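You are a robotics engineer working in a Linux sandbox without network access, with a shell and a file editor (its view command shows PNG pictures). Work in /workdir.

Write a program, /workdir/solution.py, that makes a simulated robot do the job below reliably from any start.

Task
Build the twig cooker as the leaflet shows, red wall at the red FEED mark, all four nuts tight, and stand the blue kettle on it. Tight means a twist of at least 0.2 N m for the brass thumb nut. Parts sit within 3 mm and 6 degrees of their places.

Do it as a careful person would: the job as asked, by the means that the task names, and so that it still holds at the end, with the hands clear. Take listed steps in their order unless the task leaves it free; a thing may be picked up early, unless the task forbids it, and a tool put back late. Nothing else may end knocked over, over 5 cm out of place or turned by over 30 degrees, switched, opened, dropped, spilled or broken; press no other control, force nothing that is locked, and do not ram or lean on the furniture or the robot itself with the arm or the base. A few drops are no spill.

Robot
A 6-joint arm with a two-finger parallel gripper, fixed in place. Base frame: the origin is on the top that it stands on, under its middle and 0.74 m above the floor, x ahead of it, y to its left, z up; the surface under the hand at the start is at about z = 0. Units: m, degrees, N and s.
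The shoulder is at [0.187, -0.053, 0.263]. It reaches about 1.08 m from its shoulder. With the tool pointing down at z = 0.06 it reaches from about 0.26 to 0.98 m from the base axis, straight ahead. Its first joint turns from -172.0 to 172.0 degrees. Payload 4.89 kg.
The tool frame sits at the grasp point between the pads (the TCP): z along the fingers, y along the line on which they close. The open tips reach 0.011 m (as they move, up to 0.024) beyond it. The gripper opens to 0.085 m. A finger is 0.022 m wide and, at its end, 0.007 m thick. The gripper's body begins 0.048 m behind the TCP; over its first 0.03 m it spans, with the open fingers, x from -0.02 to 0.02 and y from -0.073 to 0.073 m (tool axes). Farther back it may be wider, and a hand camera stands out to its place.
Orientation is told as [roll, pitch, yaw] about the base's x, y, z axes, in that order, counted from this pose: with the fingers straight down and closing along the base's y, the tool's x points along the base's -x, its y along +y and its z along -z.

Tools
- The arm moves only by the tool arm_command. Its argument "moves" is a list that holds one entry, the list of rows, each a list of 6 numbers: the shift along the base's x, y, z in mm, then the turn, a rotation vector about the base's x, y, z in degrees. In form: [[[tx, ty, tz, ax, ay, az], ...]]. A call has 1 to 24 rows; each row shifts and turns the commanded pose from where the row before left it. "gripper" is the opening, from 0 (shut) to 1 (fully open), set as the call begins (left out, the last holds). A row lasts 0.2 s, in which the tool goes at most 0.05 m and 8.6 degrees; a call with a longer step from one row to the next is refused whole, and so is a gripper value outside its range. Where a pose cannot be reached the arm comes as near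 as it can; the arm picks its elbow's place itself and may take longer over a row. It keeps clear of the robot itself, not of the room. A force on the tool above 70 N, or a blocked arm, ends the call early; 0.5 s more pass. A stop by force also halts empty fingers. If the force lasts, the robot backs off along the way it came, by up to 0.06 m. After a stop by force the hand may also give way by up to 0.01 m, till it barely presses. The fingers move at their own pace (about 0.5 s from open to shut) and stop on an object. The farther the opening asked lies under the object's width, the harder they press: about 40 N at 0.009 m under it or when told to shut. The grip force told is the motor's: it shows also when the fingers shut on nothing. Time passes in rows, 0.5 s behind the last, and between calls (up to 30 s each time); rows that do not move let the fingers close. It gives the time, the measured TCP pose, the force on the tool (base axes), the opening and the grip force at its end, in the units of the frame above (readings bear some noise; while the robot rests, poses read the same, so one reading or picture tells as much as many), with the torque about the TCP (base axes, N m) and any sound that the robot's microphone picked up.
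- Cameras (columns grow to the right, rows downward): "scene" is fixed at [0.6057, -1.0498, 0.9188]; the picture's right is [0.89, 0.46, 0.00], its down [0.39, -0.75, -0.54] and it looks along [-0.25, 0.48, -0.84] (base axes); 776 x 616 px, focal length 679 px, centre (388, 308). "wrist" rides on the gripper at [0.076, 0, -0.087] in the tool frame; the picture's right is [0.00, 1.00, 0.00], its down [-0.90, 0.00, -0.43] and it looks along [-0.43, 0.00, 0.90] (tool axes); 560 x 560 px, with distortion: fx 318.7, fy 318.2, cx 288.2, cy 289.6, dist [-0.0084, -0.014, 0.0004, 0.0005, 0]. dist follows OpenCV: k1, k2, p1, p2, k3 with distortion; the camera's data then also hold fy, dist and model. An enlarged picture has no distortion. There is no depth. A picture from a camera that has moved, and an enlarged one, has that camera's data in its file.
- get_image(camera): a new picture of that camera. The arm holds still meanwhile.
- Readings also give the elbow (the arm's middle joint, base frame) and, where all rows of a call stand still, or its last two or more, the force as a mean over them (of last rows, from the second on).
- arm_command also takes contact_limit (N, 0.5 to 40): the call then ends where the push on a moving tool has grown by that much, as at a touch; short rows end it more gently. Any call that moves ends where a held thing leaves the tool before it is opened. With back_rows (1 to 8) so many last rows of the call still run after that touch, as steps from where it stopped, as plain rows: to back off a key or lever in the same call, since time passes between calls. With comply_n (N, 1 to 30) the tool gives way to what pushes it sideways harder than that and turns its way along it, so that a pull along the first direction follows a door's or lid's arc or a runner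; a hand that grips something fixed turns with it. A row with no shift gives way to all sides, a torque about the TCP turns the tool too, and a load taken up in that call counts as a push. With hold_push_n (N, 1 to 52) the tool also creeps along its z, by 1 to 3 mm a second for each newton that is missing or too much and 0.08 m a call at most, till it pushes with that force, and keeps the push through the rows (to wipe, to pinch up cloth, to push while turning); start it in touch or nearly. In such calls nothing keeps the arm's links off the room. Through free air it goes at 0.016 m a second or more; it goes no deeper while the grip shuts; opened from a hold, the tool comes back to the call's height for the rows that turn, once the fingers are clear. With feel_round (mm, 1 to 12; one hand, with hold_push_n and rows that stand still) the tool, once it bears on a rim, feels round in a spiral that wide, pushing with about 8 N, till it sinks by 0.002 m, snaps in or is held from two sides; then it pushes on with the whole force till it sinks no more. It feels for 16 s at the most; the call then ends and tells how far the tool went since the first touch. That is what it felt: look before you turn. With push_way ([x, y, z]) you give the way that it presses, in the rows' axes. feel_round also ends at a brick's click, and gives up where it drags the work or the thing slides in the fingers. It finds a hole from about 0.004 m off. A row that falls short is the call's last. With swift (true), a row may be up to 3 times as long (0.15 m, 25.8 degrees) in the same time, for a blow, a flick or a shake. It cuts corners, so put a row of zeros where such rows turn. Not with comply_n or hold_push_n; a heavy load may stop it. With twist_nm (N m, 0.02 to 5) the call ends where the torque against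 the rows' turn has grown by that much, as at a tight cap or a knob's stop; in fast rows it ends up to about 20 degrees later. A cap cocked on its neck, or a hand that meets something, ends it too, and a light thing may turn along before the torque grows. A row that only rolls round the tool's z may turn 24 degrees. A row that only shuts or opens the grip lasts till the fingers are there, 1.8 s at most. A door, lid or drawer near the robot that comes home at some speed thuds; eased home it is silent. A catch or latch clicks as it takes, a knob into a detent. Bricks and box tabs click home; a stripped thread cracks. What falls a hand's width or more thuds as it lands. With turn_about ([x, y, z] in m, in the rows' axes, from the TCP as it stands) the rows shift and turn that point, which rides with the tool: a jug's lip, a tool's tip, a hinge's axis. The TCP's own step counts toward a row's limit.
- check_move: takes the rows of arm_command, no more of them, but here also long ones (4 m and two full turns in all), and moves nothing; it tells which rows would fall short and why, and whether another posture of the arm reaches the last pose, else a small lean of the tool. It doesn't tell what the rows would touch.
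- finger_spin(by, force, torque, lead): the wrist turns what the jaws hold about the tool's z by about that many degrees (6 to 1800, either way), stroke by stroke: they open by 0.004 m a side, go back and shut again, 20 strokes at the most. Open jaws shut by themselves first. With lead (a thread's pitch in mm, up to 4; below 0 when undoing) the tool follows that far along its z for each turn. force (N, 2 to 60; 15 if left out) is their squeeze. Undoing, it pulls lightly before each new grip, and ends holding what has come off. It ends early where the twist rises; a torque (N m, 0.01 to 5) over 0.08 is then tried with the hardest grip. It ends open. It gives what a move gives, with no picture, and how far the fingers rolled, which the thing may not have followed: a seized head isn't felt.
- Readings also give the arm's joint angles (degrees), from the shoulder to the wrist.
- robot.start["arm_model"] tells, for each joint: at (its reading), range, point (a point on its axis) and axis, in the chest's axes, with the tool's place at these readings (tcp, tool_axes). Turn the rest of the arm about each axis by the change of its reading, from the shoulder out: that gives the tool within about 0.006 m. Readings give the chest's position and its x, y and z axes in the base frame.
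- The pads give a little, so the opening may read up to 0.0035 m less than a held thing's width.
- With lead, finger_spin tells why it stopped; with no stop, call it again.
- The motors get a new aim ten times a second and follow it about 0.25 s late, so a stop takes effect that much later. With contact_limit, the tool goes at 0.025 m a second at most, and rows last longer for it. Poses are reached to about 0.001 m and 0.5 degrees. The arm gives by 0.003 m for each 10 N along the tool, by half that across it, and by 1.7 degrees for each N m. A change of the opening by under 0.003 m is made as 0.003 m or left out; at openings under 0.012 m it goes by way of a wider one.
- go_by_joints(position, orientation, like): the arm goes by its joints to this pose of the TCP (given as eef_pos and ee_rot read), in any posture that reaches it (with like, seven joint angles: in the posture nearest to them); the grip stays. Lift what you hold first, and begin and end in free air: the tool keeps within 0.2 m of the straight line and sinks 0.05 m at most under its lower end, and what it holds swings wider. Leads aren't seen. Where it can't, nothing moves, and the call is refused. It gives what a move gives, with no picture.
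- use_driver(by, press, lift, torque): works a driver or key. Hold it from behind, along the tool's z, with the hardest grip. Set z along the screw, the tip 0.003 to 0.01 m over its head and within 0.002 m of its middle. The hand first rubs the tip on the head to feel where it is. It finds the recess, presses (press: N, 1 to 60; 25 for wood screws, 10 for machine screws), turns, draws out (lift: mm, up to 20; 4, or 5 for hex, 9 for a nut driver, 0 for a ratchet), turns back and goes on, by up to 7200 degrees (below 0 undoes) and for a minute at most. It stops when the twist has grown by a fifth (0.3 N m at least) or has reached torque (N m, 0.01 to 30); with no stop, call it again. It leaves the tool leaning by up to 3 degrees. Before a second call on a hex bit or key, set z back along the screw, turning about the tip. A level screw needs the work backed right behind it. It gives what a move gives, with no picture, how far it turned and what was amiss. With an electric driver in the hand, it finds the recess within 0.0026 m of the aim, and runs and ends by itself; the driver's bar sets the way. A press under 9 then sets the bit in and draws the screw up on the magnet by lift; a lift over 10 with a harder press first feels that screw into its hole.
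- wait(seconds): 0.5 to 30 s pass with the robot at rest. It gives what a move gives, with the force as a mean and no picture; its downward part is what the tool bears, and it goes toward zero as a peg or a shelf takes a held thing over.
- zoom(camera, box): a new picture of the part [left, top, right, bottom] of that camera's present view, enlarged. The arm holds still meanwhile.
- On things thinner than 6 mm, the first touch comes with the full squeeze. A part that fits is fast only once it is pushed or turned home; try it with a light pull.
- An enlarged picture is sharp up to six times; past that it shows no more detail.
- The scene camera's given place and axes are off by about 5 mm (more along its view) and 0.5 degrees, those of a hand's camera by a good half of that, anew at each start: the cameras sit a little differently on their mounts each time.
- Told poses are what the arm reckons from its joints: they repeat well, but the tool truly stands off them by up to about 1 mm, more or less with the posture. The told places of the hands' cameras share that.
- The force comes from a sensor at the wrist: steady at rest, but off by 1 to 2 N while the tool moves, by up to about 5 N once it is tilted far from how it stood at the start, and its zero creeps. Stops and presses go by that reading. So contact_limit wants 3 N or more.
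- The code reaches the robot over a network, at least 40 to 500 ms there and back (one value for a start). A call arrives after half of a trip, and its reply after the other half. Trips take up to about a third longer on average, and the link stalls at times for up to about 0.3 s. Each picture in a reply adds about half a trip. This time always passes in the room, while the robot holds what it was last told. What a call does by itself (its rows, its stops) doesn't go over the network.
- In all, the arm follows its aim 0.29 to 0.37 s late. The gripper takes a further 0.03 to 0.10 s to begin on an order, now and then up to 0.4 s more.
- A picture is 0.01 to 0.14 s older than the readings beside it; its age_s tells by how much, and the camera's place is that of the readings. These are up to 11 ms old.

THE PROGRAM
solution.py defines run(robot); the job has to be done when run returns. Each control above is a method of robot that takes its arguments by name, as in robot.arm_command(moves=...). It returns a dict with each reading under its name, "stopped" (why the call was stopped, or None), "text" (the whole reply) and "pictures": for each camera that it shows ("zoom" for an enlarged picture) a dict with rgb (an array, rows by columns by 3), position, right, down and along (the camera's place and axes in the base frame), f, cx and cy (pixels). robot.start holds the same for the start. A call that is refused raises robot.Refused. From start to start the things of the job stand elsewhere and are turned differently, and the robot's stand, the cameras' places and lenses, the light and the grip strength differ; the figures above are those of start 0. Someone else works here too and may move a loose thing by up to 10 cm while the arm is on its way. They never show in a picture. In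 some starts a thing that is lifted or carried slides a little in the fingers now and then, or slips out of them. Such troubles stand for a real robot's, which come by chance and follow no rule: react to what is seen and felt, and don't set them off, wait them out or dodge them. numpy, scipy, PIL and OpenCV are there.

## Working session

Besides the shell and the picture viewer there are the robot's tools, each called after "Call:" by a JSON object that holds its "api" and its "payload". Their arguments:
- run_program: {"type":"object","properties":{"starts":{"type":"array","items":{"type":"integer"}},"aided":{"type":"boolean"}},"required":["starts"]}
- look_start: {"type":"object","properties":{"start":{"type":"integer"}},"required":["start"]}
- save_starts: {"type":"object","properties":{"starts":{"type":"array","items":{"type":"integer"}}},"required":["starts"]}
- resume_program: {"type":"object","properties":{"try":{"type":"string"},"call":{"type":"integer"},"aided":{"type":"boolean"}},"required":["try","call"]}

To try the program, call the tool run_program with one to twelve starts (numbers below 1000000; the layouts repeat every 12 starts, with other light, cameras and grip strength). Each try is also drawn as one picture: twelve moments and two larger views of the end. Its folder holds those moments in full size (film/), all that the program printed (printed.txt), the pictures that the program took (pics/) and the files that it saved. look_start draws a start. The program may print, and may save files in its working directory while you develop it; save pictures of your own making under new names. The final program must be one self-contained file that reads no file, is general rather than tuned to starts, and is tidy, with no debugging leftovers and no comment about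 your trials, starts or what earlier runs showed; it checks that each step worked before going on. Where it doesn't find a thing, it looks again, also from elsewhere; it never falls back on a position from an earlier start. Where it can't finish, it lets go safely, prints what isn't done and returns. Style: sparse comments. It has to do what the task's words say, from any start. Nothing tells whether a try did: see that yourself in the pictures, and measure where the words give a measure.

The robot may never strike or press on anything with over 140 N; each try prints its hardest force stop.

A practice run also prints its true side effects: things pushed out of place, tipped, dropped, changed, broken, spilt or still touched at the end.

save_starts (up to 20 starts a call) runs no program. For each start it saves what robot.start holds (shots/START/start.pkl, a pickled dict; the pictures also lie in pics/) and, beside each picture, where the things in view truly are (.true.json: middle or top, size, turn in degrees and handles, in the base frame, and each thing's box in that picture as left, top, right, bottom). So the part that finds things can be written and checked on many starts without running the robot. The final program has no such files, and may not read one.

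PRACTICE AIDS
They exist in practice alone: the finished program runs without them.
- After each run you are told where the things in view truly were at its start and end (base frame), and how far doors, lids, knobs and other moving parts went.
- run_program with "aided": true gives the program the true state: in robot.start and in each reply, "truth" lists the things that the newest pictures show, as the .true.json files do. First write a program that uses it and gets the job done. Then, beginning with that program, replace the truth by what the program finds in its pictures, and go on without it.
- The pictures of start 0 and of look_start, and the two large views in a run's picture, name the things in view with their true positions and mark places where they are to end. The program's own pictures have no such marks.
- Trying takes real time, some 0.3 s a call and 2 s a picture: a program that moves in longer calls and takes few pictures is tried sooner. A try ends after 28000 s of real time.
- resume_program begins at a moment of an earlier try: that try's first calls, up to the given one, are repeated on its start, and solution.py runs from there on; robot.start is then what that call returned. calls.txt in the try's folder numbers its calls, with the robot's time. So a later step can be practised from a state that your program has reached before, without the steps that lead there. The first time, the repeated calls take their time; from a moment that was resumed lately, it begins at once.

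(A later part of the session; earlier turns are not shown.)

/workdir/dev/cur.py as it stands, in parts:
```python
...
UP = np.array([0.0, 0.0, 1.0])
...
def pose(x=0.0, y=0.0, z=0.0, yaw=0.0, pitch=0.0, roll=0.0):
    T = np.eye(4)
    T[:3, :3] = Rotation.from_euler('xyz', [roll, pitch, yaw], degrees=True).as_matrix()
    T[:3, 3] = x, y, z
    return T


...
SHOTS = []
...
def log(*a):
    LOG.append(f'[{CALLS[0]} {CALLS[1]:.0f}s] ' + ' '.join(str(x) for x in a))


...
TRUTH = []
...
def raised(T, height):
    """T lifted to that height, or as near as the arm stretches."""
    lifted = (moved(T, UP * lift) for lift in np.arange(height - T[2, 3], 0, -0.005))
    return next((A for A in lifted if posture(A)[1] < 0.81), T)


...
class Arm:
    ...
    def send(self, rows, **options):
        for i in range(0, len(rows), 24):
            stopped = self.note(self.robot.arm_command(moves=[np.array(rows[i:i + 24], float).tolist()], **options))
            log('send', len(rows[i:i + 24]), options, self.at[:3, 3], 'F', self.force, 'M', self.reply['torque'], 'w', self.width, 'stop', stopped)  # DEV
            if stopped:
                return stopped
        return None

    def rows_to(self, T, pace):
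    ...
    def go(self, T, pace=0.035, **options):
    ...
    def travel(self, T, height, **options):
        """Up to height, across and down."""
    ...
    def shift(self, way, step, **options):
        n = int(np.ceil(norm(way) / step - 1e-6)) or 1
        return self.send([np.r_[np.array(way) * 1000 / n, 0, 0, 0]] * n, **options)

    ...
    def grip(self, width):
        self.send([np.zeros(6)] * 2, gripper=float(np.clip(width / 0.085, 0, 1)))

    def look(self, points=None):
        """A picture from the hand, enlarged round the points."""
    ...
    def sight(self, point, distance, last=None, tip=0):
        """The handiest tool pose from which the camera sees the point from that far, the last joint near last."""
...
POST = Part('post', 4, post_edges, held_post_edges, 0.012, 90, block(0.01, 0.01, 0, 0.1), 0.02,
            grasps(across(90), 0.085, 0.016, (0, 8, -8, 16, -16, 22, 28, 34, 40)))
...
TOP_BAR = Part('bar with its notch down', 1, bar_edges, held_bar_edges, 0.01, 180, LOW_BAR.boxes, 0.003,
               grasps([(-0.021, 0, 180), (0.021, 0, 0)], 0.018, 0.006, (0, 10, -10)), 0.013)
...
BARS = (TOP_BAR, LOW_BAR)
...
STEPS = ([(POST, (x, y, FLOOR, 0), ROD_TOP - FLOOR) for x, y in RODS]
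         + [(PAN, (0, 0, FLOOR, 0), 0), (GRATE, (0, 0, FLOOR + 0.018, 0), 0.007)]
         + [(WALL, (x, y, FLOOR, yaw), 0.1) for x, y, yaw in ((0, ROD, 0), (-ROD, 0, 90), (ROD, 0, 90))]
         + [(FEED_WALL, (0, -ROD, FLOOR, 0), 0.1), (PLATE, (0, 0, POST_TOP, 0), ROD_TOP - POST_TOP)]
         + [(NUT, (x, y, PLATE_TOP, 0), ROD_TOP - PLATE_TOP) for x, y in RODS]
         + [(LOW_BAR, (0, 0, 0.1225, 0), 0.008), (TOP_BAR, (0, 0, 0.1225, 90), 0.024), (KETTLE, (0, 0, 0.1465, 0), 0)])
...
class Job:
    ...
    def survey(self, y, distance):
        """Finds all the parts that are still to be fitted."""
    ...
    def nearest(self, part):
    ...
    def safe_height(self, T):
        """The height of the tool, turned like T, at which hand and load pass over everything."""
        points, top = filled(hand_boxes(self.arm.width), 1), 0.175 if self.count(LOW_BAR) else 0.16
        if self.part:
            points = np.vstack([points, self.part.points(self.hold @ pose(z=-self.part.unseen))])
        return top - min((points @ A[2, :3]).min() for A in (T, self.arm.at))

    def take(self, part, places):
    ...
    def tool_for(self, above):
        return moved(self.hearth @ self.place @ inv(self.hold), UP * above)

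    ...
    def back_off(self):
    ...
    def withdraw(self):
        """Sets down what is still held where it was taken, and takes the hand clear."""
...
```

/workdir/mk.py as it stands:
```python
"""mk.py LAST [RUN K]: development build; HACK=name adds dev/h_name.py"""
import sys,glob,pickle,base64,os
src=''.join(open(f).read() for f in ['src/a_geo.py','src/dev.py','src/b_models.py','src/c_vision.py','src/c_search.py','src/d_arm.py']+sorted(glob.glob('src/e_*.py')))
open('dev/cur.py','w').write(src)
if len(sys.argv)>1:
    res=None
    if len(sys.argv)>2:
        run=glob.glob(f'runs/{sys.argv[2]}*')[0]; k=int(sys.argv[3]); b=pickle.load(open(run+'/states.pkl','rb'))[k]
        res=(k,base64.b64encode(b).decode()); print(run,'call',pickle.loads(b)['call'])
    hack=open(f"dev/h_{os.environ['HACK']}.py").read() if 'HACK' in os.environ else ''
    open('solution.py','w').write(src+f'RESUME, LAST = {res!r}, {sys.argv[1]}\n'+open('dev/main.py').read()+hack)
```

View /workdir/v/a.png

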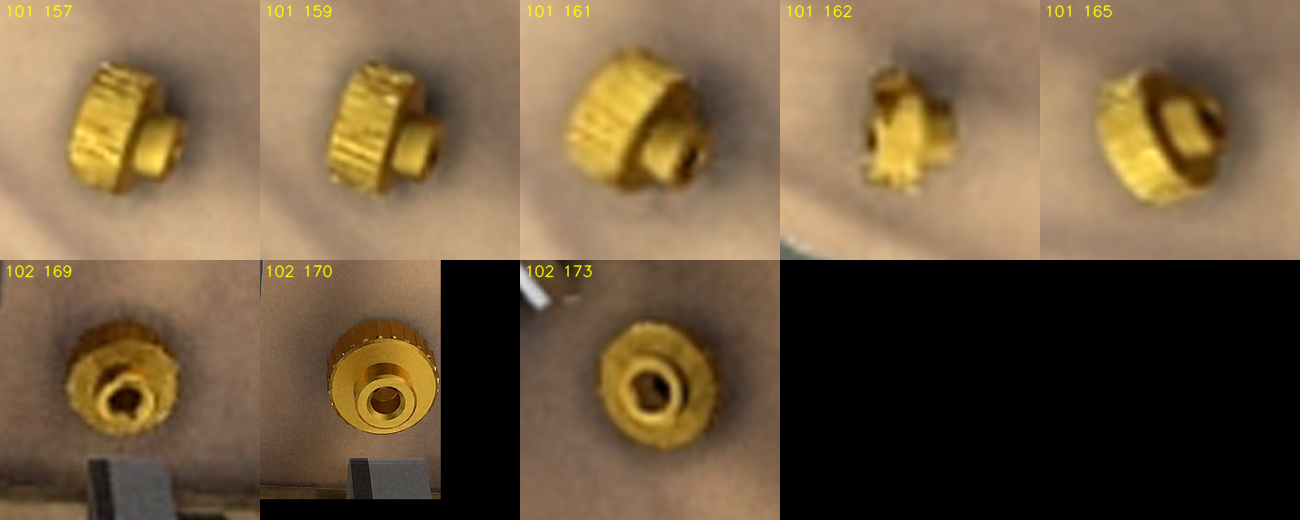

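```bash
cd /workdir && awk '/CHECKPOINT 6/,/267 472s/' runs/020_start107/log.txt | grep -v "mean force\|^.*spot \|truth" | cut -c1-215 | head -120
```

```text
[177 302s] CHECKPOINT 6
[177 302s] plan vented wall 8.54 (0.00 0.00 95.00 | 180.00 0.00 -0.00) (0.00 65.00 12.00 | 0.00 0.00 0.00) [-82.38   0.65   3.83] [-85.58   0.47 -20.99] 0.0078 0.028
[178 305s] send 10 {'gripper': 0.21176470588235294} [ 0.2911 -0.7164  0.1816] F [-0.7 -0.1 -0.3] M [0.02, -0.1, 0.01] w 0.0185 stop None
[179 305s] fit wall_edges (289.99 -716.04 10.03 | 0.00 -0.00 94.51) 0.77 shot 61  TRUE [  3.  -24.    0.5] tilt 1
[180 308s] send 12 {'contact_limit': 6} [ 0.29   -0.7161  0.1352] F [ 0.   0.4 -0.6] M [-0.07, 0.0, 0.0] w 0.0185 stop None
[181 308s] fit wall_edges (290.14 -716.29 10.08 | 0.00 -0.00 94.45) 0.82 shot 62  TRUE [  2.9 -23.7   0.4] tilt 1
[182 311s] send 9 {'contact_limit': 6} [ 0.29   -0.7164  0.1043] F [ 0.   0.1 -0.7] M [0.0, 0.01, 0.0] w 0.0185 stop None
[183 311s] fit wall_edges (290.08 -716.04 10.06 | 0.00 -0.00 94.55) 0.75 shot 63  TRUE [  2.9 -24.    0.4] tilt 1
[184 312s] send 2 {'gripper': 0.0} [ 0.2908 -0.7164  0.1046] F [ 2.2 -0.1 -0.5] M [-0.07, -0.33, -0.03] w 0.0019 stop None
[184 312s] hold vs nominal (0.42 -0.69 -0.46 | 0.30 0.00 -0.05) grip 23.1 0.0019
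[185 315s] send 8 {} [ 0.29   -0.7164  0.1448] F [-0.3 -0.3 -3.4] M [0.09, -0.03, -0.02] w 0.0019 stop None
[186 315s] fit held_wall_edges (288.88 -716.07 50.27 | 0.24 -0.00 94.61) 0.75 shot 64 in hand (-0.00 -0.70 0.08 | 0.14 0.00 -0.11) TRUE [  2.9 -23.9   0.2] tilt 0
[187 317s] send 6 {} [ 0.2903 -0.7159  0.2796] F [-0.2  0.4 -2.5] M [0.0, -0.03, -0.02] w 0.0019 stop None
[188 319s] send 8 {} [ 0.2371 -0.5466  0.2801] F [-0.8 -0.4 -2.7] M [0.13, -0.09, 0.0] w 0.0019 stop None
[189 320s] send 1 {} [ 0.2376 -0.5464  0.2612] F [-0.1  0.3 -2.2] M [0.01, -0.01, 0.02] w 0.0019 stop None
[190 320s] fit held_wall_edges (237.08 -545.81 166.66 | -0.49 -0.20 115.44) 0.78 shot 65 in hand (0.01 -0.33 -0.26 | -0.13 -0.00 -0.13) TRUE [ 11.2 -21.8  -0.2] tilt 1
[191 320s] fit hearth_edges (295.13 -518.02 0.24 | 0.02 0.02 115.35) 0.85 shot 66 hearth (0.13 0.10 0.13 | -0.00 -0.00 -0.06)
[192 322s] send 4 {} [ 0.2372 -0.5454  0.2367] F [ 0.   0.3 -2.5] M [0.0, 0.03, 0.0] w 0.0019 stop None
[193 323s] send 4 {} [ 0.2376 -0.5458  0.2366] F [-0.5  0.3 -2.3] M [0.0, -0.06, 0.01] w 0.0019 stop None
[193 323s] lined up 2 [0.2195 0.1571 0.195 ] [ 0.0582 -0.1814 -0.0805]
[194 323s] fit held_wall_edges (236.19 -546.00 142.07 | 0.18 -0.00 115.29) 0.75 shot 67 in hand (0.00 -0.03 -3.43 | -0.03 0.00 0.14) TRUE [ 10.7 -20.1  -2.6] tilt 4
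[195 327s]    >> arm_command stopped in row 14: the force on the tool changed by as much as was asked; the commanded pose now lies on the row's line, as far along as the tool got
[195 327s] send 24 {'contact_limit': 4} [ 0.2375 -0.5457  0.2294] F [ 0.4  0.4 -2.9] M [-0.01, 0.05, 0.01] w 0.0019 stop stopped in row 14: the force on the tool changed by as much as was asked; the commanded pose n
[195 327s] bottom (-0.46 65.34 134.60 | 0.16 0.28 -0.06)
[196 331s] send 3 {'hold_push_n': 6, 'feel_round': 2, 'push_way': [0, 0, -1]} [ 0.2365 -0.544   0.2208] F [ 0.2  0.1 -2. ] M [0.04, 0.03, 0.01] w 0.0019 stop stopped in row 3: it sank and bears again, or is held fro
[197 333s]    >> arm_command stopped in row 5: the force on the tool changed by as much as was asked; the commanded pose now lies on the row's line, as far along as the tool got
[197 333s] send 22 {'contact_limit': 8} [ 0.2364 -0.5449  0.2138] F [ 0.2  0.5 -2.9] M [-0.02, 0.05, 0.01] w 0.0019 stop stopped in row 5: the force on the tool changed by as much as was asked; the commanded pose no
[197 333s] bottom (-4.38 65.67 119.14 | -0.04 3.38 -0.06)
[198 340s] send 3 {'hold_push_n': 6, 'feel_round': 2, 'push_way': [0, 0, -1]} [ 0.2386 -0.5428  0.1915] F [-0.2  0.6  0.1] M [-0.01, 0.01, 0.01] w 0.0019 stop stopped in row 3: it sank and bears again, or is held fr
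[199 341s]    >> arm_command stopped in row 3: the force on the tool changed by as much as was asked; the commanded pose now lies on the row's line, as far along as the tool got
[199 341s] send 14 {'contact_limit': 8} [ 0.2383 -0.5424  0.1906] F [ 0.2 -0.4 -2.9] M [0.13, 0.03, 0.01] w 0.0019 stop stopped in row 3: the force on the tool changed by as much as was asked; the commanded pose now
[199 341s] bottom (-4.24 62.14 96.02 | -0.44 4.18 0.64)
[199 341s] TROUBLE the vented wall does not go in
[200 344s] send 10 {} [ 0.2384 -0.5423  0.2838] F [-0.1  0.1 -3.4] M [0.04, 0.0, -0.02] w 0.0019 stop None
[202 345s] send 1 {} [ 0.2376 -0.5465  0.284 ] F [-0.4  0.3 -2.8] M [0.03, -0.04, 0.0] w 0.0019 stop None
[203 346s] send 1 {} [ 0.2374 -0.5452  0.262 ] F [-0.2  0.4 -2.9] M [0.0, -0.01, 0.02] w 0.0019 stop None
[204 346s] fit held_wall_edges (236.62 -544.92 167.47 | 0.06 -0.10 115.75) 0.78 shot 69 in hand (-0.02 0.59 1.25 | 0.09 0.00 -0.46) TRUE [ 13.3 -26.    9. ] tilt 17
[205 346s] fit hearth_edges (295.23 -517.97 0.27 | 0.02 0.02 115.45) 0.86 shot 70 hearth (0.00 -0.11 0.03 | -0.00 0.00 0.09)
[206 348s] send 4 {} [ 0.2372 -0.5461  0.2365] F [ 0.   0.4 -2.8] M [0.0, 0.02, 0.02] w 0.0019 stop None
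[207 349s] send 4 {} [ 0.2372 -0.546   0.2367] F [-0.1  0.4 -2.3] M [0.0, 0.02, 0.01] w 0.0019 stop None
[208 350s] send 4 {} [ 0.2372 -0.5457  0.2372] F [-0.3  0.2 -2.8] M [0.03, -0.02, 0.01] w 0.0019 stop None
[209 352s] send 4 {} [ 0.2377 -0.546   0.2361] F [ 0.2  0.  -2.6] M [0.06, 0.04, 0.0] w 0.0019 stop None
[210 354s] send 4 {} [ 0.2371 -0.5467  0.2375] F [ 0.2  0.3 -2.8] M [0.02, 0.04, 0.0] w 0.0019 stop None
[211 355s] send 4 {} [ 0.2364 -0.5458  0.2363] F [-0.1  0.4 -2.2] M [0.0, 0.02, 0.0] w 0.0019 stop None
[212 357s] send 4 {} [ 0.2373 -0.5456  0.2373] F [ 0.3  0.  -2.9] M [0.06, 0.07, 0.01] w 0.0019 stop None
[212 357s] lined up 7 [ 0.1756 -0.1422 -0.4755] [ 0.1717 -0.1911  0.098 ]
[213 357s] fit held_wall_edges (236.17 -545.84 142.77 | 0.29 0.10 115.22) 0.75 shot 71 in hand (0.02 -0.16 4.16 | 0.03 0.00 0.13) TRUE [ 12.6 -26.3   8.7] tilt 17
[214 362s] send 24 {'contact_limit': 4} [ 0.237  -0.5457  0.2174] F [-0.2  0.  -2.8] M [0.05, -0.01, 0.01] w 0.0019 stop None
[215 366s]    >> arm_command stopped in row 16: the force on the tool changed by as much as was asked; the commanded pose now lies on the row's line, as far along as the tool got
[215 366s] send 24 {'contact_limit': 4} [ 0.2379 -0.546   0.2073] F [ 0.1 -0.2 -2.4] M [0.08, 0.03, 0.01] w 0.0019 stop stopped in row 16: the force on the tool changed by as much as was asked; the commanded pose no
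[215 366s] bottom (-0.46 64.80 112.47 | 0.17 0.07 -0.23)
[216 372s] send 3 {'hold_push_n': 6, 'feel_round': 2, 'push_way': [0, 0, -1]} [ 0.2349 -0.5417  0.2009] F [ 0.5 -0.1 -3.2] M [0.07, 0.09, -0.01] w 0.0019 stop stopped in row 3: it sank and bears again, or is held fr
[217 373s]    >> arm_command stopped in row 3: the force on the tool changed by as much as was asked; the commanded pose now lies on the row's line, as far along as the tool got
[217 373s] send 17 {'contact_limit': 8} [ 0.2347 -0.5414  0.2004] F [ 0.  -0.3 -2.7] M [0.1, 0.03, 0.0] w 0.0019 stop stopped in row 3: the force on the tool changed by as much as was asked; the commanded pose now l
[217 373s] bottom (0.78 65.09 105.66 | -0.21 2.68 -0.03)
[218 380s] send 3 {'hold_push_n': 6, 'feel_round': 2, 'push_way': [0, 0, -1]} [ 0.2344 -0.5367  0.1922] F [-0.1  0.5 -2.7] M [-0.01, 0.01, -0.01] w 0.0019 stop stopped in row 3: it sank and bears again, or is held f
[219 381s]    >> arm_command stopped in row 3: the force on the tool changed by as much as was asked; the commanded pose now lies on the row's line, as far along as the tool got
[219 381s] send 15 {'contact_limit': 8} [ 0.2342 -0.5359  0.1904] F [-0.6  0.5 -2.7] M [0.0, -0.05, 0.0] w 0.0019 stop stopped in row 3: the force on the tool changed by as much as was asked; the commanded pose now 
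[219 381s] bottom (4.65 63.25 95.72 | -0.20 3.48 -0.73)
[219 381s] TROUBLE the vented wall does not go in
[220 384s] send 10 {} [ 0.2345 -0.5365  0.2828] F [ 0.   0.7 -2.9] M [-0.04, 0.04, -0.01] w 0.0019 stop None
[222 385s] send 1 {} [ 0.2376 -0.546   0.2835] F [-0.3  0.6 -2.5] M [-0.03, 0.0, 0.0] w 0.0019 stop None
[223 386s] send 1 {} [ 0.237  -0.5466  0.2614] F [ 0.1 -0.1 -2.3] M [0.07, 0.03, 0.01] w 0.0019 stop None
[224 386s] fit held_wall_edges (236.36 -546.26 166.86 | -0.11 -0.10 115.99) 0.75 shot 73 in hand (-0.02 0.03 7.80 | -0.00 -0.00 -0.27) TRUE [ 13.7 -27.6  16.6] tilt 29
[225 386s] fit hearth_edges (295.25 -517.95 0.31 | 0.02 0.02 115.44) 0.86 shot 74 hearth (0.01 -0.03 0.04 | -0.00 -0.00 -0.01)
[226 388s] send 4 {} [ 0.2373 -0.5456  0.2364] F [-0.3 -0.3 -3. ] M [0.1, -0.03, 0.02] w 0.0019 stop None
[227 389s] send 4 {} [ 0.2372 -0.5456  0.2376] F [ 0.2  0.1 -2.9] M [0.04, 0.06, -0.01] w 0.0019 stop None
[228 391s] send 4 {} [ 0.2369 -0.5457  0.2367] F [-0.1  0.7 -2.8] M [-0.05, 0.01, 0.01] w 0.0019 stop None
[229 392s] send 4 {} [ 0.2378 -0.5462  0.2365] F [-0.3  0.3 -2.5] M [0.03, -0.02, 0.0] w 0.0019 stop None
[230 394s] send 4 {} [ 0.2374 -0.5458  0.2372] F [ 0.  -0.1 -2.5] M [0.07, 0.03, 0.02] w 0.0019 stop None
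[230 394s] lined up 5 [-0.1192  0.1828 -0.3305] [ 0.1913  0.0058 -0.0549]
[231 394s] fit held_wall_edges (236.43 -546.15 142.66 | 0.18 0.20 115.51) 0.75 shot 75 in hand (0.00 -0.13 1.44 | 0.08 0.00 -0.02) TRUE [ 13.5 -28.1  16.8] tilt 29
[232 400s] send 24 {'contact_limit': 4} [ 0.2371 -0.5458  0.2181] F [ 0.1  0.  -2.9] M [0.06, 0.03, 0.01] w 0.0019 stop None
[233 405s] send 24 {'contact_limit': 4} [ 0.237  -0.5458  0.1986] F [ 0.1  0.3 -2.7] M [0.02, 0.05, 0.01] w 0.0019 stop None
[234 406s]    >> arm_command stopped in row 3: the force on the tool changed by as much as was asked; the commanded pose now lies on the row's line, as far along as the tool got
[234 406s] send 16 {'contact_limit': 8} [ 0.2374 -0.5455  0.1952] F [ 0.4 -0.3 -2.5] M [0.11, 0.09, -0.01] w 0.0019 stop stopped in row 3: the force on the tool changed by as much as was asked; the commanded pose no
[234 406s] bottom (0.02 65.13 100.33 | 0.16 0.17 0.08)
[235 417s] send 3 {'hold_push_n': 6, 'feel_round': 2, 'push_way': [0, 0, -1]} [ 0.2296 -0.5304  0.1623] F [-1.6  2.1  2. ] M [-0.07, -0.06, 0.0] w 0.0019 stop None
[236 419s]    >> arm_command stopped in row 5: the force on the tool changed by as much as was asked; the commanded pose now lies on the row's line, as far along as the tool got
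[236 419s] send 7 {'contact_limit': 8} [ 0.2296 -0.5293  0.1498] F [-0.6  1.2 -2.5] M [0.13, 0.05, 0.01] w 0.0019 stop stopped in row 5: the force on the tool changed by as much as was asked; the commanded pose now 
[236 419s] bottom (5.18 64.27 55.79 | -0.34 7.98 0.48)
[237 426s] send 3 {'hold_push_n': 6, 'feel_round': 2, 'push_way': [0, 0, -1]} [ 0.2263 -0.5216  0.1179] F [-1.2  0.8 -1.2] M [-0.18, -0.17, 0.06] w 0.0019 stop stopped in row 3: it sank and bears again, or is held f
[238 428s]    >> arm_command stopped in row 7: the force on the tool changed by as much as was asked; the commanded pose now lies on the row's line, as far along as the tool got
[238 428s] send 24 {'contact_limit': 6} [ 0.2258 -0.5211  0.1145] F [-1.3  2.2 -5. ] M [-0.56, -0.24, 0.03] w 0.0019 stop stopped in row 7: the force on the tool changed by as much as was asked; the commanded pose n
[238 428s] bottom (-2.00 64.88 24.17 | 0.09 18.08 0.21)
[239 429s] send 2 {'gripper': 0.21176470588235294} [ 0.2262 -0.5206  0.1154] F [-3.1  4.2 -1.8] M [-0.25, -0.2, 0.06] w 0.0181 stop None
[240 431s] send 5 {} [ 0.2261 -0.5217  0.1858] F [-0.1  0.1 -1.2] M [-0.04, -0.03, -0.01] w 0.0181 stop None
[241 431s] fit wall_edges (238.11 -545.17 12.76 | 0.13 0.02 113.90) 0.2 shot 76 placed (-0.05 -1.70 0.42 | 0.12 -0.01 -1.54) TRUE [-45.2 -17.9 -42.3] tilt 90
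[241 431s] NOTE second look
[242 434s] send 10 {} [ 0.2261 -0.5216  0.1859] F [-0.3  0.5 -1.6] M [-0.1, -0.06, 0.02] w 0.0181 stop None
[243 434s] fit wall_edges (238.50 -546.09 13.58 | 0.13 0.10 113.92) 0.15 shot 77 placed (-1.05 -1.66 1.25 | 0.12 0.08 -1.52) TRUE [-45.6 -17.  -42.1] tilt 90
[243 434s] NOTE second look
[244 437s] send 10 {} [ 0.2261 -0.5216  0.1859] F [-0.6  0.3 -1.3] M [-0.07, -0.1, 0.02] w 0.0181 stop None
[245 437s] fit wall_edges (237.79 -545.08 16.05 | 0.12 -0.45 113.86) 0.15 shot 78 placed (0.17 -1.45 3.71 | 0.10 -0.48 -1.57) TRUE [-45.  -17.6 -44.5] tilt 90
[245 437s] NOTE second look
[245 437s] TROUBLE the vented wall is not in its place
[246 438s] send 2 {} [ 0.2261 -0.5214  0.206 ] F [-0.8  0.5 -1.4] M [-0.09, -0.12, 0.02] w 0.0181 stop None
[248 440s] send 5 {} [ 0.2261 -0.5214  0.3   ] F [-0.1 -0.1 -1.4] M [-0.02, -0.03, 0.01] w 0.0181 stop None
[249 443s] send 13 {} [ 0.2975 -0.2156  0.3495] F [ 0.6 -0.2 -0.8] M [0.06, 0.09, -0.01] w 0.0181 stop None
[251 445s] send 7 {} [ 0.3308 -0.36    0.3695] F [ 0.6  0.7 -1. ] M [-0.08, 0.11, -0.01] w 0.0181 stop None
[253 448s] send 11 {} [ 0.4594 -0.6326  0.369 ] F [ 0.7  0.  -1.1] M [0.01, 0.1, -0.01] w 0.0181 stop None
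[255 450s] send 6 {} [ 0.5111 -0.7569  0.3639] F [-0.1 -0.1 -1.4] M [0.0, -0.02, 0.02] w 0.0181 stop None
[256 450s] plan vented wall 9.27 (0.00 0.00 95.00 | 180.00 0.00 -0.00) (0.00 65.00 12.00 | 0.00 0.00 0.00) [-86.11   0.66  -0.82] [-85.58   0.47 -21.02] 0.0074 0.028
[257 460s] send 19 {'gripper': 0.21176470588235294} [ 0.2449 -0.7448  0.1896] F [ 0.5 -0.6 -1.3] M [0.11, 0.06, 0.0] w 0.0181 stop None
[258 460s] fit wall_edges (243.74 -744.77 10.04 | 0.00 0.00 94.58) 1.0 shot 84  TRUE [0.3 0.8 0.5] tilt 0
[259 463s] send 13 {'contact_limit': 6} [ 0.2445 -0.745   0.1354] F [-0.4 -0.1 -0.6] M [0.04, -0.04, 0.0] w 0.0181 stop None
[260 463s] fit wall_edges (243.60 -744.69 10.00 | 0.00 -0.00 94.57) 1.0 shot 85  TRUE [0.4 0.7 0.5] tilt 0
[261 466s] send 9 {'contact_limit': 6} [ 0.2434 -0.7449  0.1049] F [-0.2  0.2 -0.3] M [0.0, -0.01, 0.01] w 0.0181 stop None
[262 466s] fit wall_edges (243.86 -744.70 10.02 | 0.00 0.00 94.59) 1.0 shot 86  TRUE [0.1 0.7 0.5] tilt 0
[263 467s] send 2 {'gripper': 0.0} [ 0.2436 -0.7447  0.1046] F [ 0.7  0.2 -1.1] M [-0.07, 0.01, 0.03] w 0.0019 stop None
[263 467s] hold vs nominal (-0.02 0.26 -0.42 | -0.20 -0.00 -0.09) grip 23.3 0.0019
[264 469s]    >> arm_command stopped in row 8: the held thing left the tool; the commanded pose is now the measured one
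[264 469s] send 8 {} [ 0.2436 -0.7448  0.1453] F [ 0.  -0.2 -1.2] M [0.04, 0.02, -0.01] w 0.0 stop stopped in row 8: the held thing left the tool; the commanded pose is now the measured one
[264 469s] TROUBLE stopped in row 8: the held thing left the tool; the commanded pose is now the measured one
[265 471s] send 2 {'gripper': 0.18823529411764706} [ 0.2436 -0.7448  0.1453] F [-0.2  0.1 -1.4] M [-0.02, -0.02, -0.01] w 0.0159 stop None
[266 472s] send 4 {} [ 0.2437 -0.7446  0.1836] F [ 0.7  0.7 -0.6] M [-0.08, 0.12, -0.01] w 0.0159 stop None
```

```bash
cd /workdir && grep "spot vented\|spot feed" runs/020_start107/log.txt | head -14 | cut -c1-120; python dev/ov.py 020_start107 61 62 63 64 84 86
```

```text
[26 37s] spot feed wall (342.54 -738.07 10.48 | -0.00 0.00 94.88) 1.0 1.26
[26 37s] spot feed wall (342.55 -737.98 10.50 | -0.00 0.00 94.86) 1.0 1.2
[26 37s] spot feed wall (342.51 -738.16 10.44 | -0.00 0.00 94.89) 1.0 1.19
[26 37s] spot feed wall (164.89 -1079.86 10.01 | -0.00 -0.00 59.03) 0.56 0.79
[26 37s] spot feed wall (378.36 -722.67 9.97 | -0.00 -0.00 95.28) 0.26 0.45
[26 37s] spot vented wall (292.75 -741.30 10.11 | 0.00 -0.00 93.24) 0.94 1.44
[26 37s] spot vented wall (242.74 -745.09 9.97 | 0.00 -0.00 93.00) 0.9 1.37
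[26 37s] spot vented wall (342.56 -737.34 10.04 | 0.00 0.00 94.76) 0.87 1.22
[26 37s] spot vented wall (427.52 -733.21 10.08 | 0.00 -0.00 93.29) 0.61 0.9
[26 37s] spot vented wall (194.10 -751.35 10.07 | 0.00 0.00 94.59) 0.53 0.86
[26 37s] spot vented wall (468.79 -733.43 10.05 | 0.00 0.00 94.38) 0.58 0.85
[26 37s] spot vented wall (395.22 -735.42 10.05 | 0.00 -0.00 97.59) 0.4 0.59
[26 37s] spot vented wall (293.05 -741.49 10.12 | 0.00 -0.00 94.33) 1.0 1.52
[26 37s] spot vented wall (242.51 -745.25 9.90 | 0.00 0.00 94.84) 0.98 1.44
```

View /workdir/v/a.png

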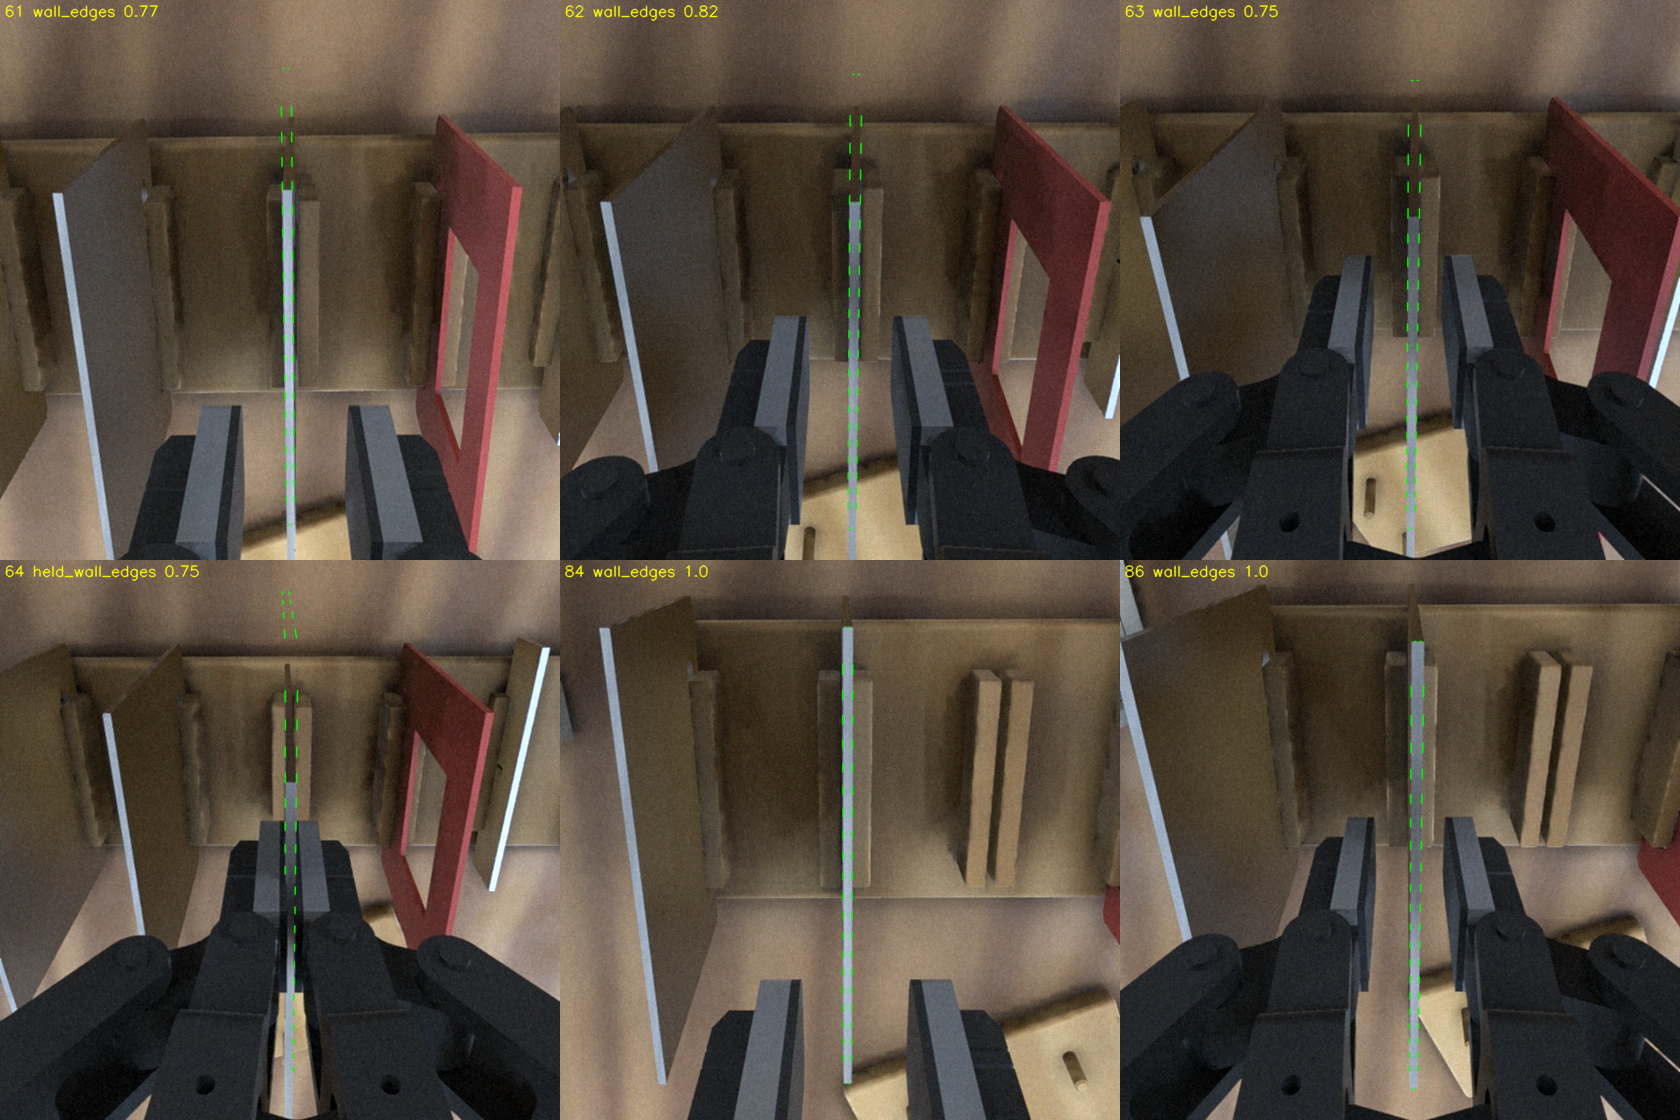

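```bash
cd /workdir && cp -r src src_v3 && cat > dev/h_drop.py <<'EOF'
def HACK(job):
    arm = job.arm
    rng = np.random.default_rng(int(abs(job.robot.start['eef_pos'][0]) * 1e4))
    order = [0, 1, 2, 3, 6, 7, 8, 9, 15, 16, 4, 5, 10, 17, 11, 12]
    job.nearest(POST)
    waiting = list(job.loose)
    for k in order:
        part, place, entry = STEPS[k]
        places = [pose(*place) @ pose(yaw=turn) for turn in np.arange(0, 360, max(part.period, 30))]
        try:
            job.loose, job.tried = list(waiting), []
            if not any(p is part for p, _ in waiting):
                continue
            i = job.nearest(part)
            del waiting[i]
            if part in BARS:
                job.loose[i] = TOP_BAR, job.loose[i][1]
                job.loose = [job.loose[i]] + [x for x in job.loose if x[0] not in BARS]
                part = TOP_BAR
            job.take(part, places)
            T = job.tool_for(entry + 0.03 + part.unseen)
            top, mode = job.safe_height(T), rng.random()
            opening = (part.width + 0.004) / 0.085
            if mode < 0.6:
                h = rng.uniform(0, top - arm.at[2, 3] - 0.03)
                arm.shift(UP * h, 0.03)
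                arm.shift(UP * (top - arm.at[2, 3]), 0.02, gripper=opening)
                how = f'rise {h + 0.04:.3f}'
            else:
                arm.go(raised(arm.at, top))
                rows = arm.rows_to(raised(T, top), 0.035)
                n = int(rng.integers(0, 3))
                if n:
                    arm.send(rows[:n])
                arm.send(rows[n:n + 5], gripper=opening)
                how = f'carry {n}'
            job.part = None
            arm.grip(0.05)
            o = job.origin
            arm.travel(arm.sight(o[:3, 3], 0.4), 0.3)
            arm.look()
            key = part.name.split()[-1] if part not in BARS else 'bar'
            log('DROP', part.name, how, 'from', o[:3, 3].round(3), 'shot', len(SHOTS) - 1, [(t['centre'], t['yaw'], t['tilt']) for t in TRUTH if key in t['name']])
        except (Trouble, job.robot.Refused) as trouble:
            log('DROP failed', part.name, trouble)
            job.back_off()
            if job.part:
                job.withdraw()
    log('FINAL SURVEY', len(SHOTS))
    job.survey(-0.07, 0.47)
    job.survey(-0.2, 0.4)
EOF
HACK=drop python mk.py 0
```

```text
(no output)
```

Call:
{"api": "run_program", "payload": {"starts": [120,121,122,123,125,127], "aided": true}}

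```text
start 120: the program ran to its end; ended at 518 s after 287 calls; force stops 0; side effects: twig kettle was dropped, not set down; twig post1 was dropped, not set down; twig bar1 was dropped, not set down; twig top was dropped, not set down; twig post2 was dropped, not set down; twig wall3 was dropped, not set down; picture: runs/021_start120/film.png
truly, at the start (base frame, m): cooker hearth middle [0.278, -0.517, 0.065], turned 85.0 degrees; grooved post middle [0.353, -0.955, 0.062], turned 62.0 degrees; grooved post middle [0.377, -0.911, 0.062], turned 62.0 degrees; grooved post middle [0.292, -0.922, 0.062], turned 62.0 degrees; grooved post middle [0.315, -0.878, 0.062], turned 62.0 degrees; feed wall middle [0.393, -0.727, 0.06], turned 86.0 degrees; vented wall middle [0.343, -0.723, 0.06], turned 86.0 degrees; vented wall middle [0.293, -0.719, 0.06], turned 86.0 degrees; vented wall middle [0.243, -0.715, 0.06], turned 86.0 degrees; ash pan middle [0.446, -0.292, 0.012], turned 84.0 degrees; fire grate middle [0.448, -0.118, 0.014], turned 95.0 degrees; top plate middle [0.239, -0.276, 0.01], turned 87.0 degrees; pot bar middle [0.493, -0.735, 0.022], turned 86.0 degrees; pot bar middle [0.444, -0.731, 0.022], turned 86.0 degrees; blue billy kettle middle [0.198, -0.107, 0.06], turned 167.0 degrees; brass thumb nut middle [0.503, -0.608, 0.009], turned 83.0 degrees
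truly, at the end (base frame, m): cooker hearth middle [0.278, -0.517, 0.065], turned 85.0 degrees; grooved post middle [0.373, -1.02, 0.01], turned -22.0 degrees; grooved post middle [0.425, -0.843, 0.01], turned 167.0 degrees; grooved post middle [0.294, -0.904, 0.062], turned 65.0 degrees; grooved post middle [0.264, -0.8, 0.016], turned -94.0 degrees; feed wall middle [0.369, -0.725, 0.073], turned 85.0 degrees; vented wall middle [0.344, -0.723, 0.06], turned 85.0 degrees; vented wall middle [0.319, -0.718, 0.072], turned 85.0 degrees; vented wall middle [0.234, -0.654, 0.059], turned 85.0 degrees; ash pan middle [0.399, -0.251, 0.012], turned 84.0 degrees; fire grate middle [0.447, -0.118, 0.014], turned 93.0 degrees; top plate middle [0.246, -0.287, 0.01], turned 87.0 degrees; pot bar middle [0.471, -0.708, 0.012], turned 86.0 degrees; pot bar middle [0.421, -0.705, 0.022], turned 96.0 degrees; blue billy kettle middle [0.21, -0.147, 0.06], turned 168.0 degrees; brass thumb nut middle [0.503, -0.608, 0.009], turned 83.0 degrees

start 121: the program ran to its end; ended at 426 s after 281 calls; force stops 0; side effects: twig top was dropped, not set down; twig post3 was dropped, not set down; twig bar0 was dropped, not set down; twig wall0 was dropped, not set down; twig wall2 was dropped, not set down; twig kettle was dropped, not set down; picture: runs/021_start121/film.png
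truly, at the start (base frame, m): cooker hearth middle [0.309, -0.528, 0.065], turned 75.0 degrees; grooved post middle [0.358, -0.946, 0.062], turned 81.0 degrees; grooved post middle [0.366, -0.897, 0.062], turned 81.0 degrees; grooved post middle [0.289, -0.936, 0.062], turned 81.0 degrees; grooved post middle [0.297, -0.886, 0.062], turned 81.0 degrees; feed wall middle [0.385, -0.761, 0.06], turned 92.0 degrees; vented wall middle [0.335, -0.763, 0.06], turned 92.0 degrees; vented wall middle [0.285, -0.764, 0.06], turned 92.0 degrees; vented wall middle [0.235, -0.766, 0.06], turned 92.0 degrees; ash pan middle [0.429, -0.313, 0.012], turned 73.0 degrees; fire grate middle [0.429, -0.127, 0.014], turned 85.0 degrees; top plate middle [0.261, -0.284, 0.01], turned 92.0 degrees; pot bar middle [0.486, -0.758, 0.022], turned 92.0 degrees; pot bar middle [0.436, -0.76, 0.022], turned 92.0 degrees; blue billy kettle middle [0.25, -0.092, 0.06], turned 161.0 degrees; brass thumb nut middle [0.496, -0.598, 0.009], turned 87.0 degrees
truly, at the end (base frame, m): cooker hearth middle [0.309, -0.528, 0.065], turned 75.0 degrees; grooved post middle [0.358, -0.946, 0.062], turned 80.0 degrees; grooved post middle [0.365, -0.897, 0.062], turned 81.0 degrees; grooved post middle [0.288, -0.936, 0.062], turned 83.0 degrees; grooved post middle [0.296, -0.886, 0.062], turned 80.0 degrees; feed wall middle [0.384, -0.761, 0.06], turned 92.0 degrees; vented wall middle [0.338, -0.763, 0.06], turned 92.0 degrees; vented wall middle [0.313, -0.761, 0.072], turned 92.0 degrees; vented wall middle [0.18, -0.765, 0.018], turned 82.0 degrees; ash pan middle [0.419, -0.35, 0.012], turned 67.0 degrees; fire grate middle [0.429, -0.127, 0.014], turned 84.0 degrees; top plate middle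 [0.269, -0.298, 0.01], turned 90.0 degrees; pot bar middle [0.486, -0.758, 0.022], turned 92.0 degrees; pot bar middle [0.436, -0.76, 0.022], turned 92.0 degrees; blue billy kettle middle [0.225, -0.138, 0.06], turned 153.0 degrees; brass thumb nut middle [0.496, -0.598, 0.009], turned 87.0 degrees

start 122: the program ran to its end; ended at 441 s after 277 calls; force stops 0; side effects: twig post0 was dropped, not set down; twig pan was dropped, not set down; twig wall3 was dropped, not set down; twig post2 was dropped, not set down; twig post1 was dropped, not set down; picture: runs/021_start122/film.png
truly, at the start (base frame, m): cooker hearth middle [0.506, -0.31, 0.065], turned 8.0 degrees; grooved post middle [0.083, -0.489, 0.062], turned 9.0 degrees; grooved post middle [0.133, -0.481, 0.062], turned 9.0 degrees; grooved post middle [0.072, -0.42, 0.062], turned 9.0 degrees; grooved post middle [0.121, -0.412, 0.062], turned 9.0 degrees; feed wall middle [0.241, -0.401, 0.06], turned 3.0 degrees; vented wall middle [0.238, -0.351, 0.06], turned 3.0 degrees; vented wall middle [0.235, -0.302, 0.06], turned 3.0 degrees; vented wall middle [0.232, -0.252, 0.06], turned 3.0 degrees; ash pan middle [0.684, -0.443, 0.012], turned 2.0 degrees; fire grate middle [0.835, -0.45, 0.014], turned 12.0 degrees; top plate middle [0.713, -0.235, 0.01], turned -1.0 degrees; pot bar middle [0.246, -0.502, 0.022], turned 3.0 degrees; pot bar middle [0.243, -0.452, 0.022], turned 3.0 degrees; blue billy kettle middle [0.89, -0.28, 0.06], turned 72.0 degrees; brass thumb nut middle [0.36, -0.416, 0.009], turned 6.0 degrees
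truly, at the end (base frame, m): cooker hearth middle [0.506, -0.31, 0.065], turned 8.0 degrees; grooved post middle [0.083, -0.49, 0.062], turned 10.0 degrees; grooved post middle [0.132, -0.481, 0.062], turned 13.0 degrees; grooved post middle [0.072, -0.421, 0.062], turned 12.0 degrees; grooved post middle [0.121, -0.412, 0.062], turned 11.0 degrees; feed wall middle [0.241, -0.401, 0.06], turned 3.0 degrees; vented wall middle [0.236, -0.352, 0.06], turned 3.0 degrees; vented wall middle [0.235, -0.304, 0.06], turned 3.0 degrees; vented wall middle [0.246, -0.279, 0.072], turned 3.0 degrees; ash pan middle [0.652, -0.402, 0.019], turned -8.0 degrees; fire grate middle [0.834, -0.451, 0.014], turned 13.0 degrees; top plate middle [0.714, -0.235, 0.01], turned -1.0 degrees; pot bar middle [0.247, -0.502, 0.022], turned 3.0 degrees; pot bar middle [0.243, -0.452, 0.022], turned 3.0 degrees; blue billy kettle middle [0.884, -0.284, 0.06], turned 82.0 degrees; brass thumb nut middle [0.36, -0.415, 0.009], turned 5.0 degrees

start 123: the program ran to its end; ended at 441 s after 268 calls; force stops 0; side effects: none; picture: runs/021_start123/film.png
truly, at the start (base frame, m): cooker hearth middle [0.554, 0.098, 0.065], turned 46.0 degrees; grooved post middle [0.329, -0.225, 0.062], turned 49.0 degrees; grooved post middle [0.362, -0.187, 0.062], turned 49.0 degrees; grooved post middle [0.276, -0.179, 0.062], turned 49.0 degrees; grooved post middle [0.309, -0.141, 0.062], turned 49.0 degrees; feed wall middle [0.419, -0.069, 0.06], turned 37.0 degrees; vented wall middle [0.389, -0.029, 0.06], turned 37.0 degrees; vented wall middle [0.359, 0.011, 0.06], turned 37.0 degrees; vented wall middle [0.329, 0.051, 0.06], turned 37.0 degrees; ash pan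 middle [0.821, 0.165, 0.012], turned 49.0 degrees; fire grate middle [0.872, 0.337, 0.014], turned 20.0 degrees; top plate middle [0.66, 0.303, 0.01], turned 48.0 degrees; pot bar middle [0.48, -0.15, 0.022], turned 37.0 degrees; pot bar middle [0.45, -0.11, 0.022], turned 37.0 degrees; blue billy kettle middle [0.728, 0.49, 0.06], turned 135.0 degrees; brass thumb nut middle [0.606, -0.088, 0.009], turned 35.0 degrees
truly, at the end (base frame, m):

start 125: the program ran to its end; ended at 460 s after 289 calls; force stops 0; side effects: twig pan was dropped, not set down; twig wall2 was dropped, not set down; twig bar0 was dropped, not set down; twig wall0 was dropped, not set down; twig top was dropped, not set down; twig post3 was dropped, not set down; picture: runs/021_start125/film.png
truly, at the start (base frame, m): cooker hearth middle [0.547, 0.148, 0.065], turned 40.0 degrees; grooved post middle [0.332, -0.212, 0.062], turned 34.0 degrees; grooved post middle [0.373, -0.184, 0.062], turned 34.0 degrees; grooved post middle [0.292, -0.154, 0.062], turned 34.0 degrees; grooved post middle [0.334, -0.126, 0.062], turned 34.0 degrees; feed wall middle [0.439, -0.052, 0.06], turned 44.0 degrees; vented wall middle [0.404, -0.016, 0.06], turned 44.0 degrees; vented wall middle [0.37, 0.02, 0.06], turned 44.0 degrees; vented wall middle [0.335, 0.056, 0.06], turned 44.0 degrees; ash pan middle [0.787, 0.158, 0.012], turned 49.0 degrees; fire grate middle [0.934, 0.323, 0.014], turned 55.0 degrees; top plate middle [0.698, 0.312, 0.01], turned 39.0 degrees; pot bar middle [0.508, -0.125, 0.022], turned 44.0 degrees; pot bar middle [0.474, -0.089, 0.022], turned 44.0 degrees; blue billy kettle middle [0.756, 0.505, 0.06], turned 128.0 degrees; brass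 thumb nut middle [0.636, 0.032, 0.009], turned 24.0 degrees
truly, at the end (base frame, m): cooker hearth middle [0.547, 0.148, 0.065], turned 40.0 degrees; grooved post middle [0.332, -0.212, 0.062], turned 34.0 degrees; grooved post middle [0.373, -0.184, 0.062], turned 34.0 degrees; grooved post middle [0.292, -0.154, 0.062], turned 33.0 degrees; grooved post middle [0.334, -0.127, 0.062], turned 38.0 degrees; feed wall middle [0.45, -0.043, 0.03], turned 45.0 degrees; vented wall middle [0.386, 0.003, 0.072], turned 44.0 degrees; vented wall middle [0.368, 0.02, 0.06], turned 44.0 degrees; vented wall middle [0.294, 0.099, 0.007], turned 44.0 degrees; ash pan middle [0.741, 0.157, 0.012], turned 52.0 degrees; fire grate middle [0.933, 0.324, 0.014], turned 55.0 degrees; top plate middle [0.672, 0.277, 0.01], turned 38.0 degrees; pot bar middle [0.528, -0.078, 0.022], turned 44.0 degrees; pot bar middle [0.474, -0.09, 0.022], turned 44.0 degrees; blue billy kettle middle [0.733, 0.51, 0.06], turned 125.0 degrees; brass thumb nut middle [0.628, 0.048, 0.013], turned 29.0 degrees

start 127: the program ran to its end; ended at 506 s after 281 calls; force stops 0; side effects: twig post3 was dropped, not set down; twig post0 was dropped, not set down; twig wall1 was dropped, not set down; twig grate was dropped, not set down; twig bar0 was dropped, not set down; twig post1 was dropped, not set down; picture: runs/021_start127/film.png
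truly, at the start (base frame, m): cooker hearth middle [0.323, -0.534, 0.065], turned 97.0 degrees; grooved post middle [0.426, -0.9, 0.062], turned 101.0 degrees; grooved post middle [0.416, -0.85, 0.062], turned 101.0 degrees; grooved post middle [0.357, -0.913, 0.062], turned 101.0 degrees; grooved post middle [0.347, -0.863, 0.062], turned 101.0 degrees; feed wall middle [0.378, -0.72, 0.06], turned 98.0 degrees; vented wall middle [0.329, -0.727, 0.06], turned 98.0 degrees; vented wall middle [0.279, -0.734, 0.06], turned 98.0 degrees; vented wall middle [0.23, -0.741, 0.06], turned 98.0 degrees; ash pan middle [0.441, -0.304, 0.012], turned 84.0 degrees; fire grate middle [0.46, -0.15, 0.014], turned 78.0 degrees; top plate middle [0.235, -0.319, 0.01], turned 79.0 degrees; pot bar middle [0.479, -0.706, 0.022], turned 98.0 degrees; pot bar middle [0.429, -0.713, 0.022], turned 98.0 degrees; blue billy kettle middle [0.299, -0.125, 0.06], turned -179.0 degrees; brass thumb nut middle [0.496, -0.612, 0.009], turned 85.0 degrees
truly, at the end (base frame, m): cooker hearth middle [0.323, -0.534, 0.065], turned 97.0 degrees; grooved post middle [0.374, -0.959, 0.018], turned -5.0 degrees; grooved post middle [0.416, -0.85, 0.062], turned 104.0 degrees; grooved post middle [0.356, -0.913, 0.062], turned 99.0 degrees; grooved post middle [0.319, -0.781, 0.02], turned 98.0 degrees; feed wall middle [0.377, -0.718, 0.06], turned 98.0 degrees; vented wall middle [0.305, -0.712, 0.073], turned 98.0 degrees; vented wall middle [0.282, -0.733, 0.06], turned 98.0 degrees; vented wall middle [0.257, -0.736, 0.072], turned 98.0 degrees; ash pan middle [0.442, -0.298, 0.012], turned 83.0 degrees; fire grate middle [0.458, -0.151, 0.014], turned 75.0 degrees; top plate middle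 [0.237, -0.318, 0.01], turned 78.0 degrees; pot bar middle [0.478, -0.706, 0.022], turned 98.0 degrees; pot bar middle [0.429, -0.713, 0.022], turned 98.0 degrees; blue billy kettle middle [0.317, -0.102, 0.06], turned 177.0 degrees; brass thumb nut middle [0.496, -0.612, 0.009], turned 85.0 degrees
```

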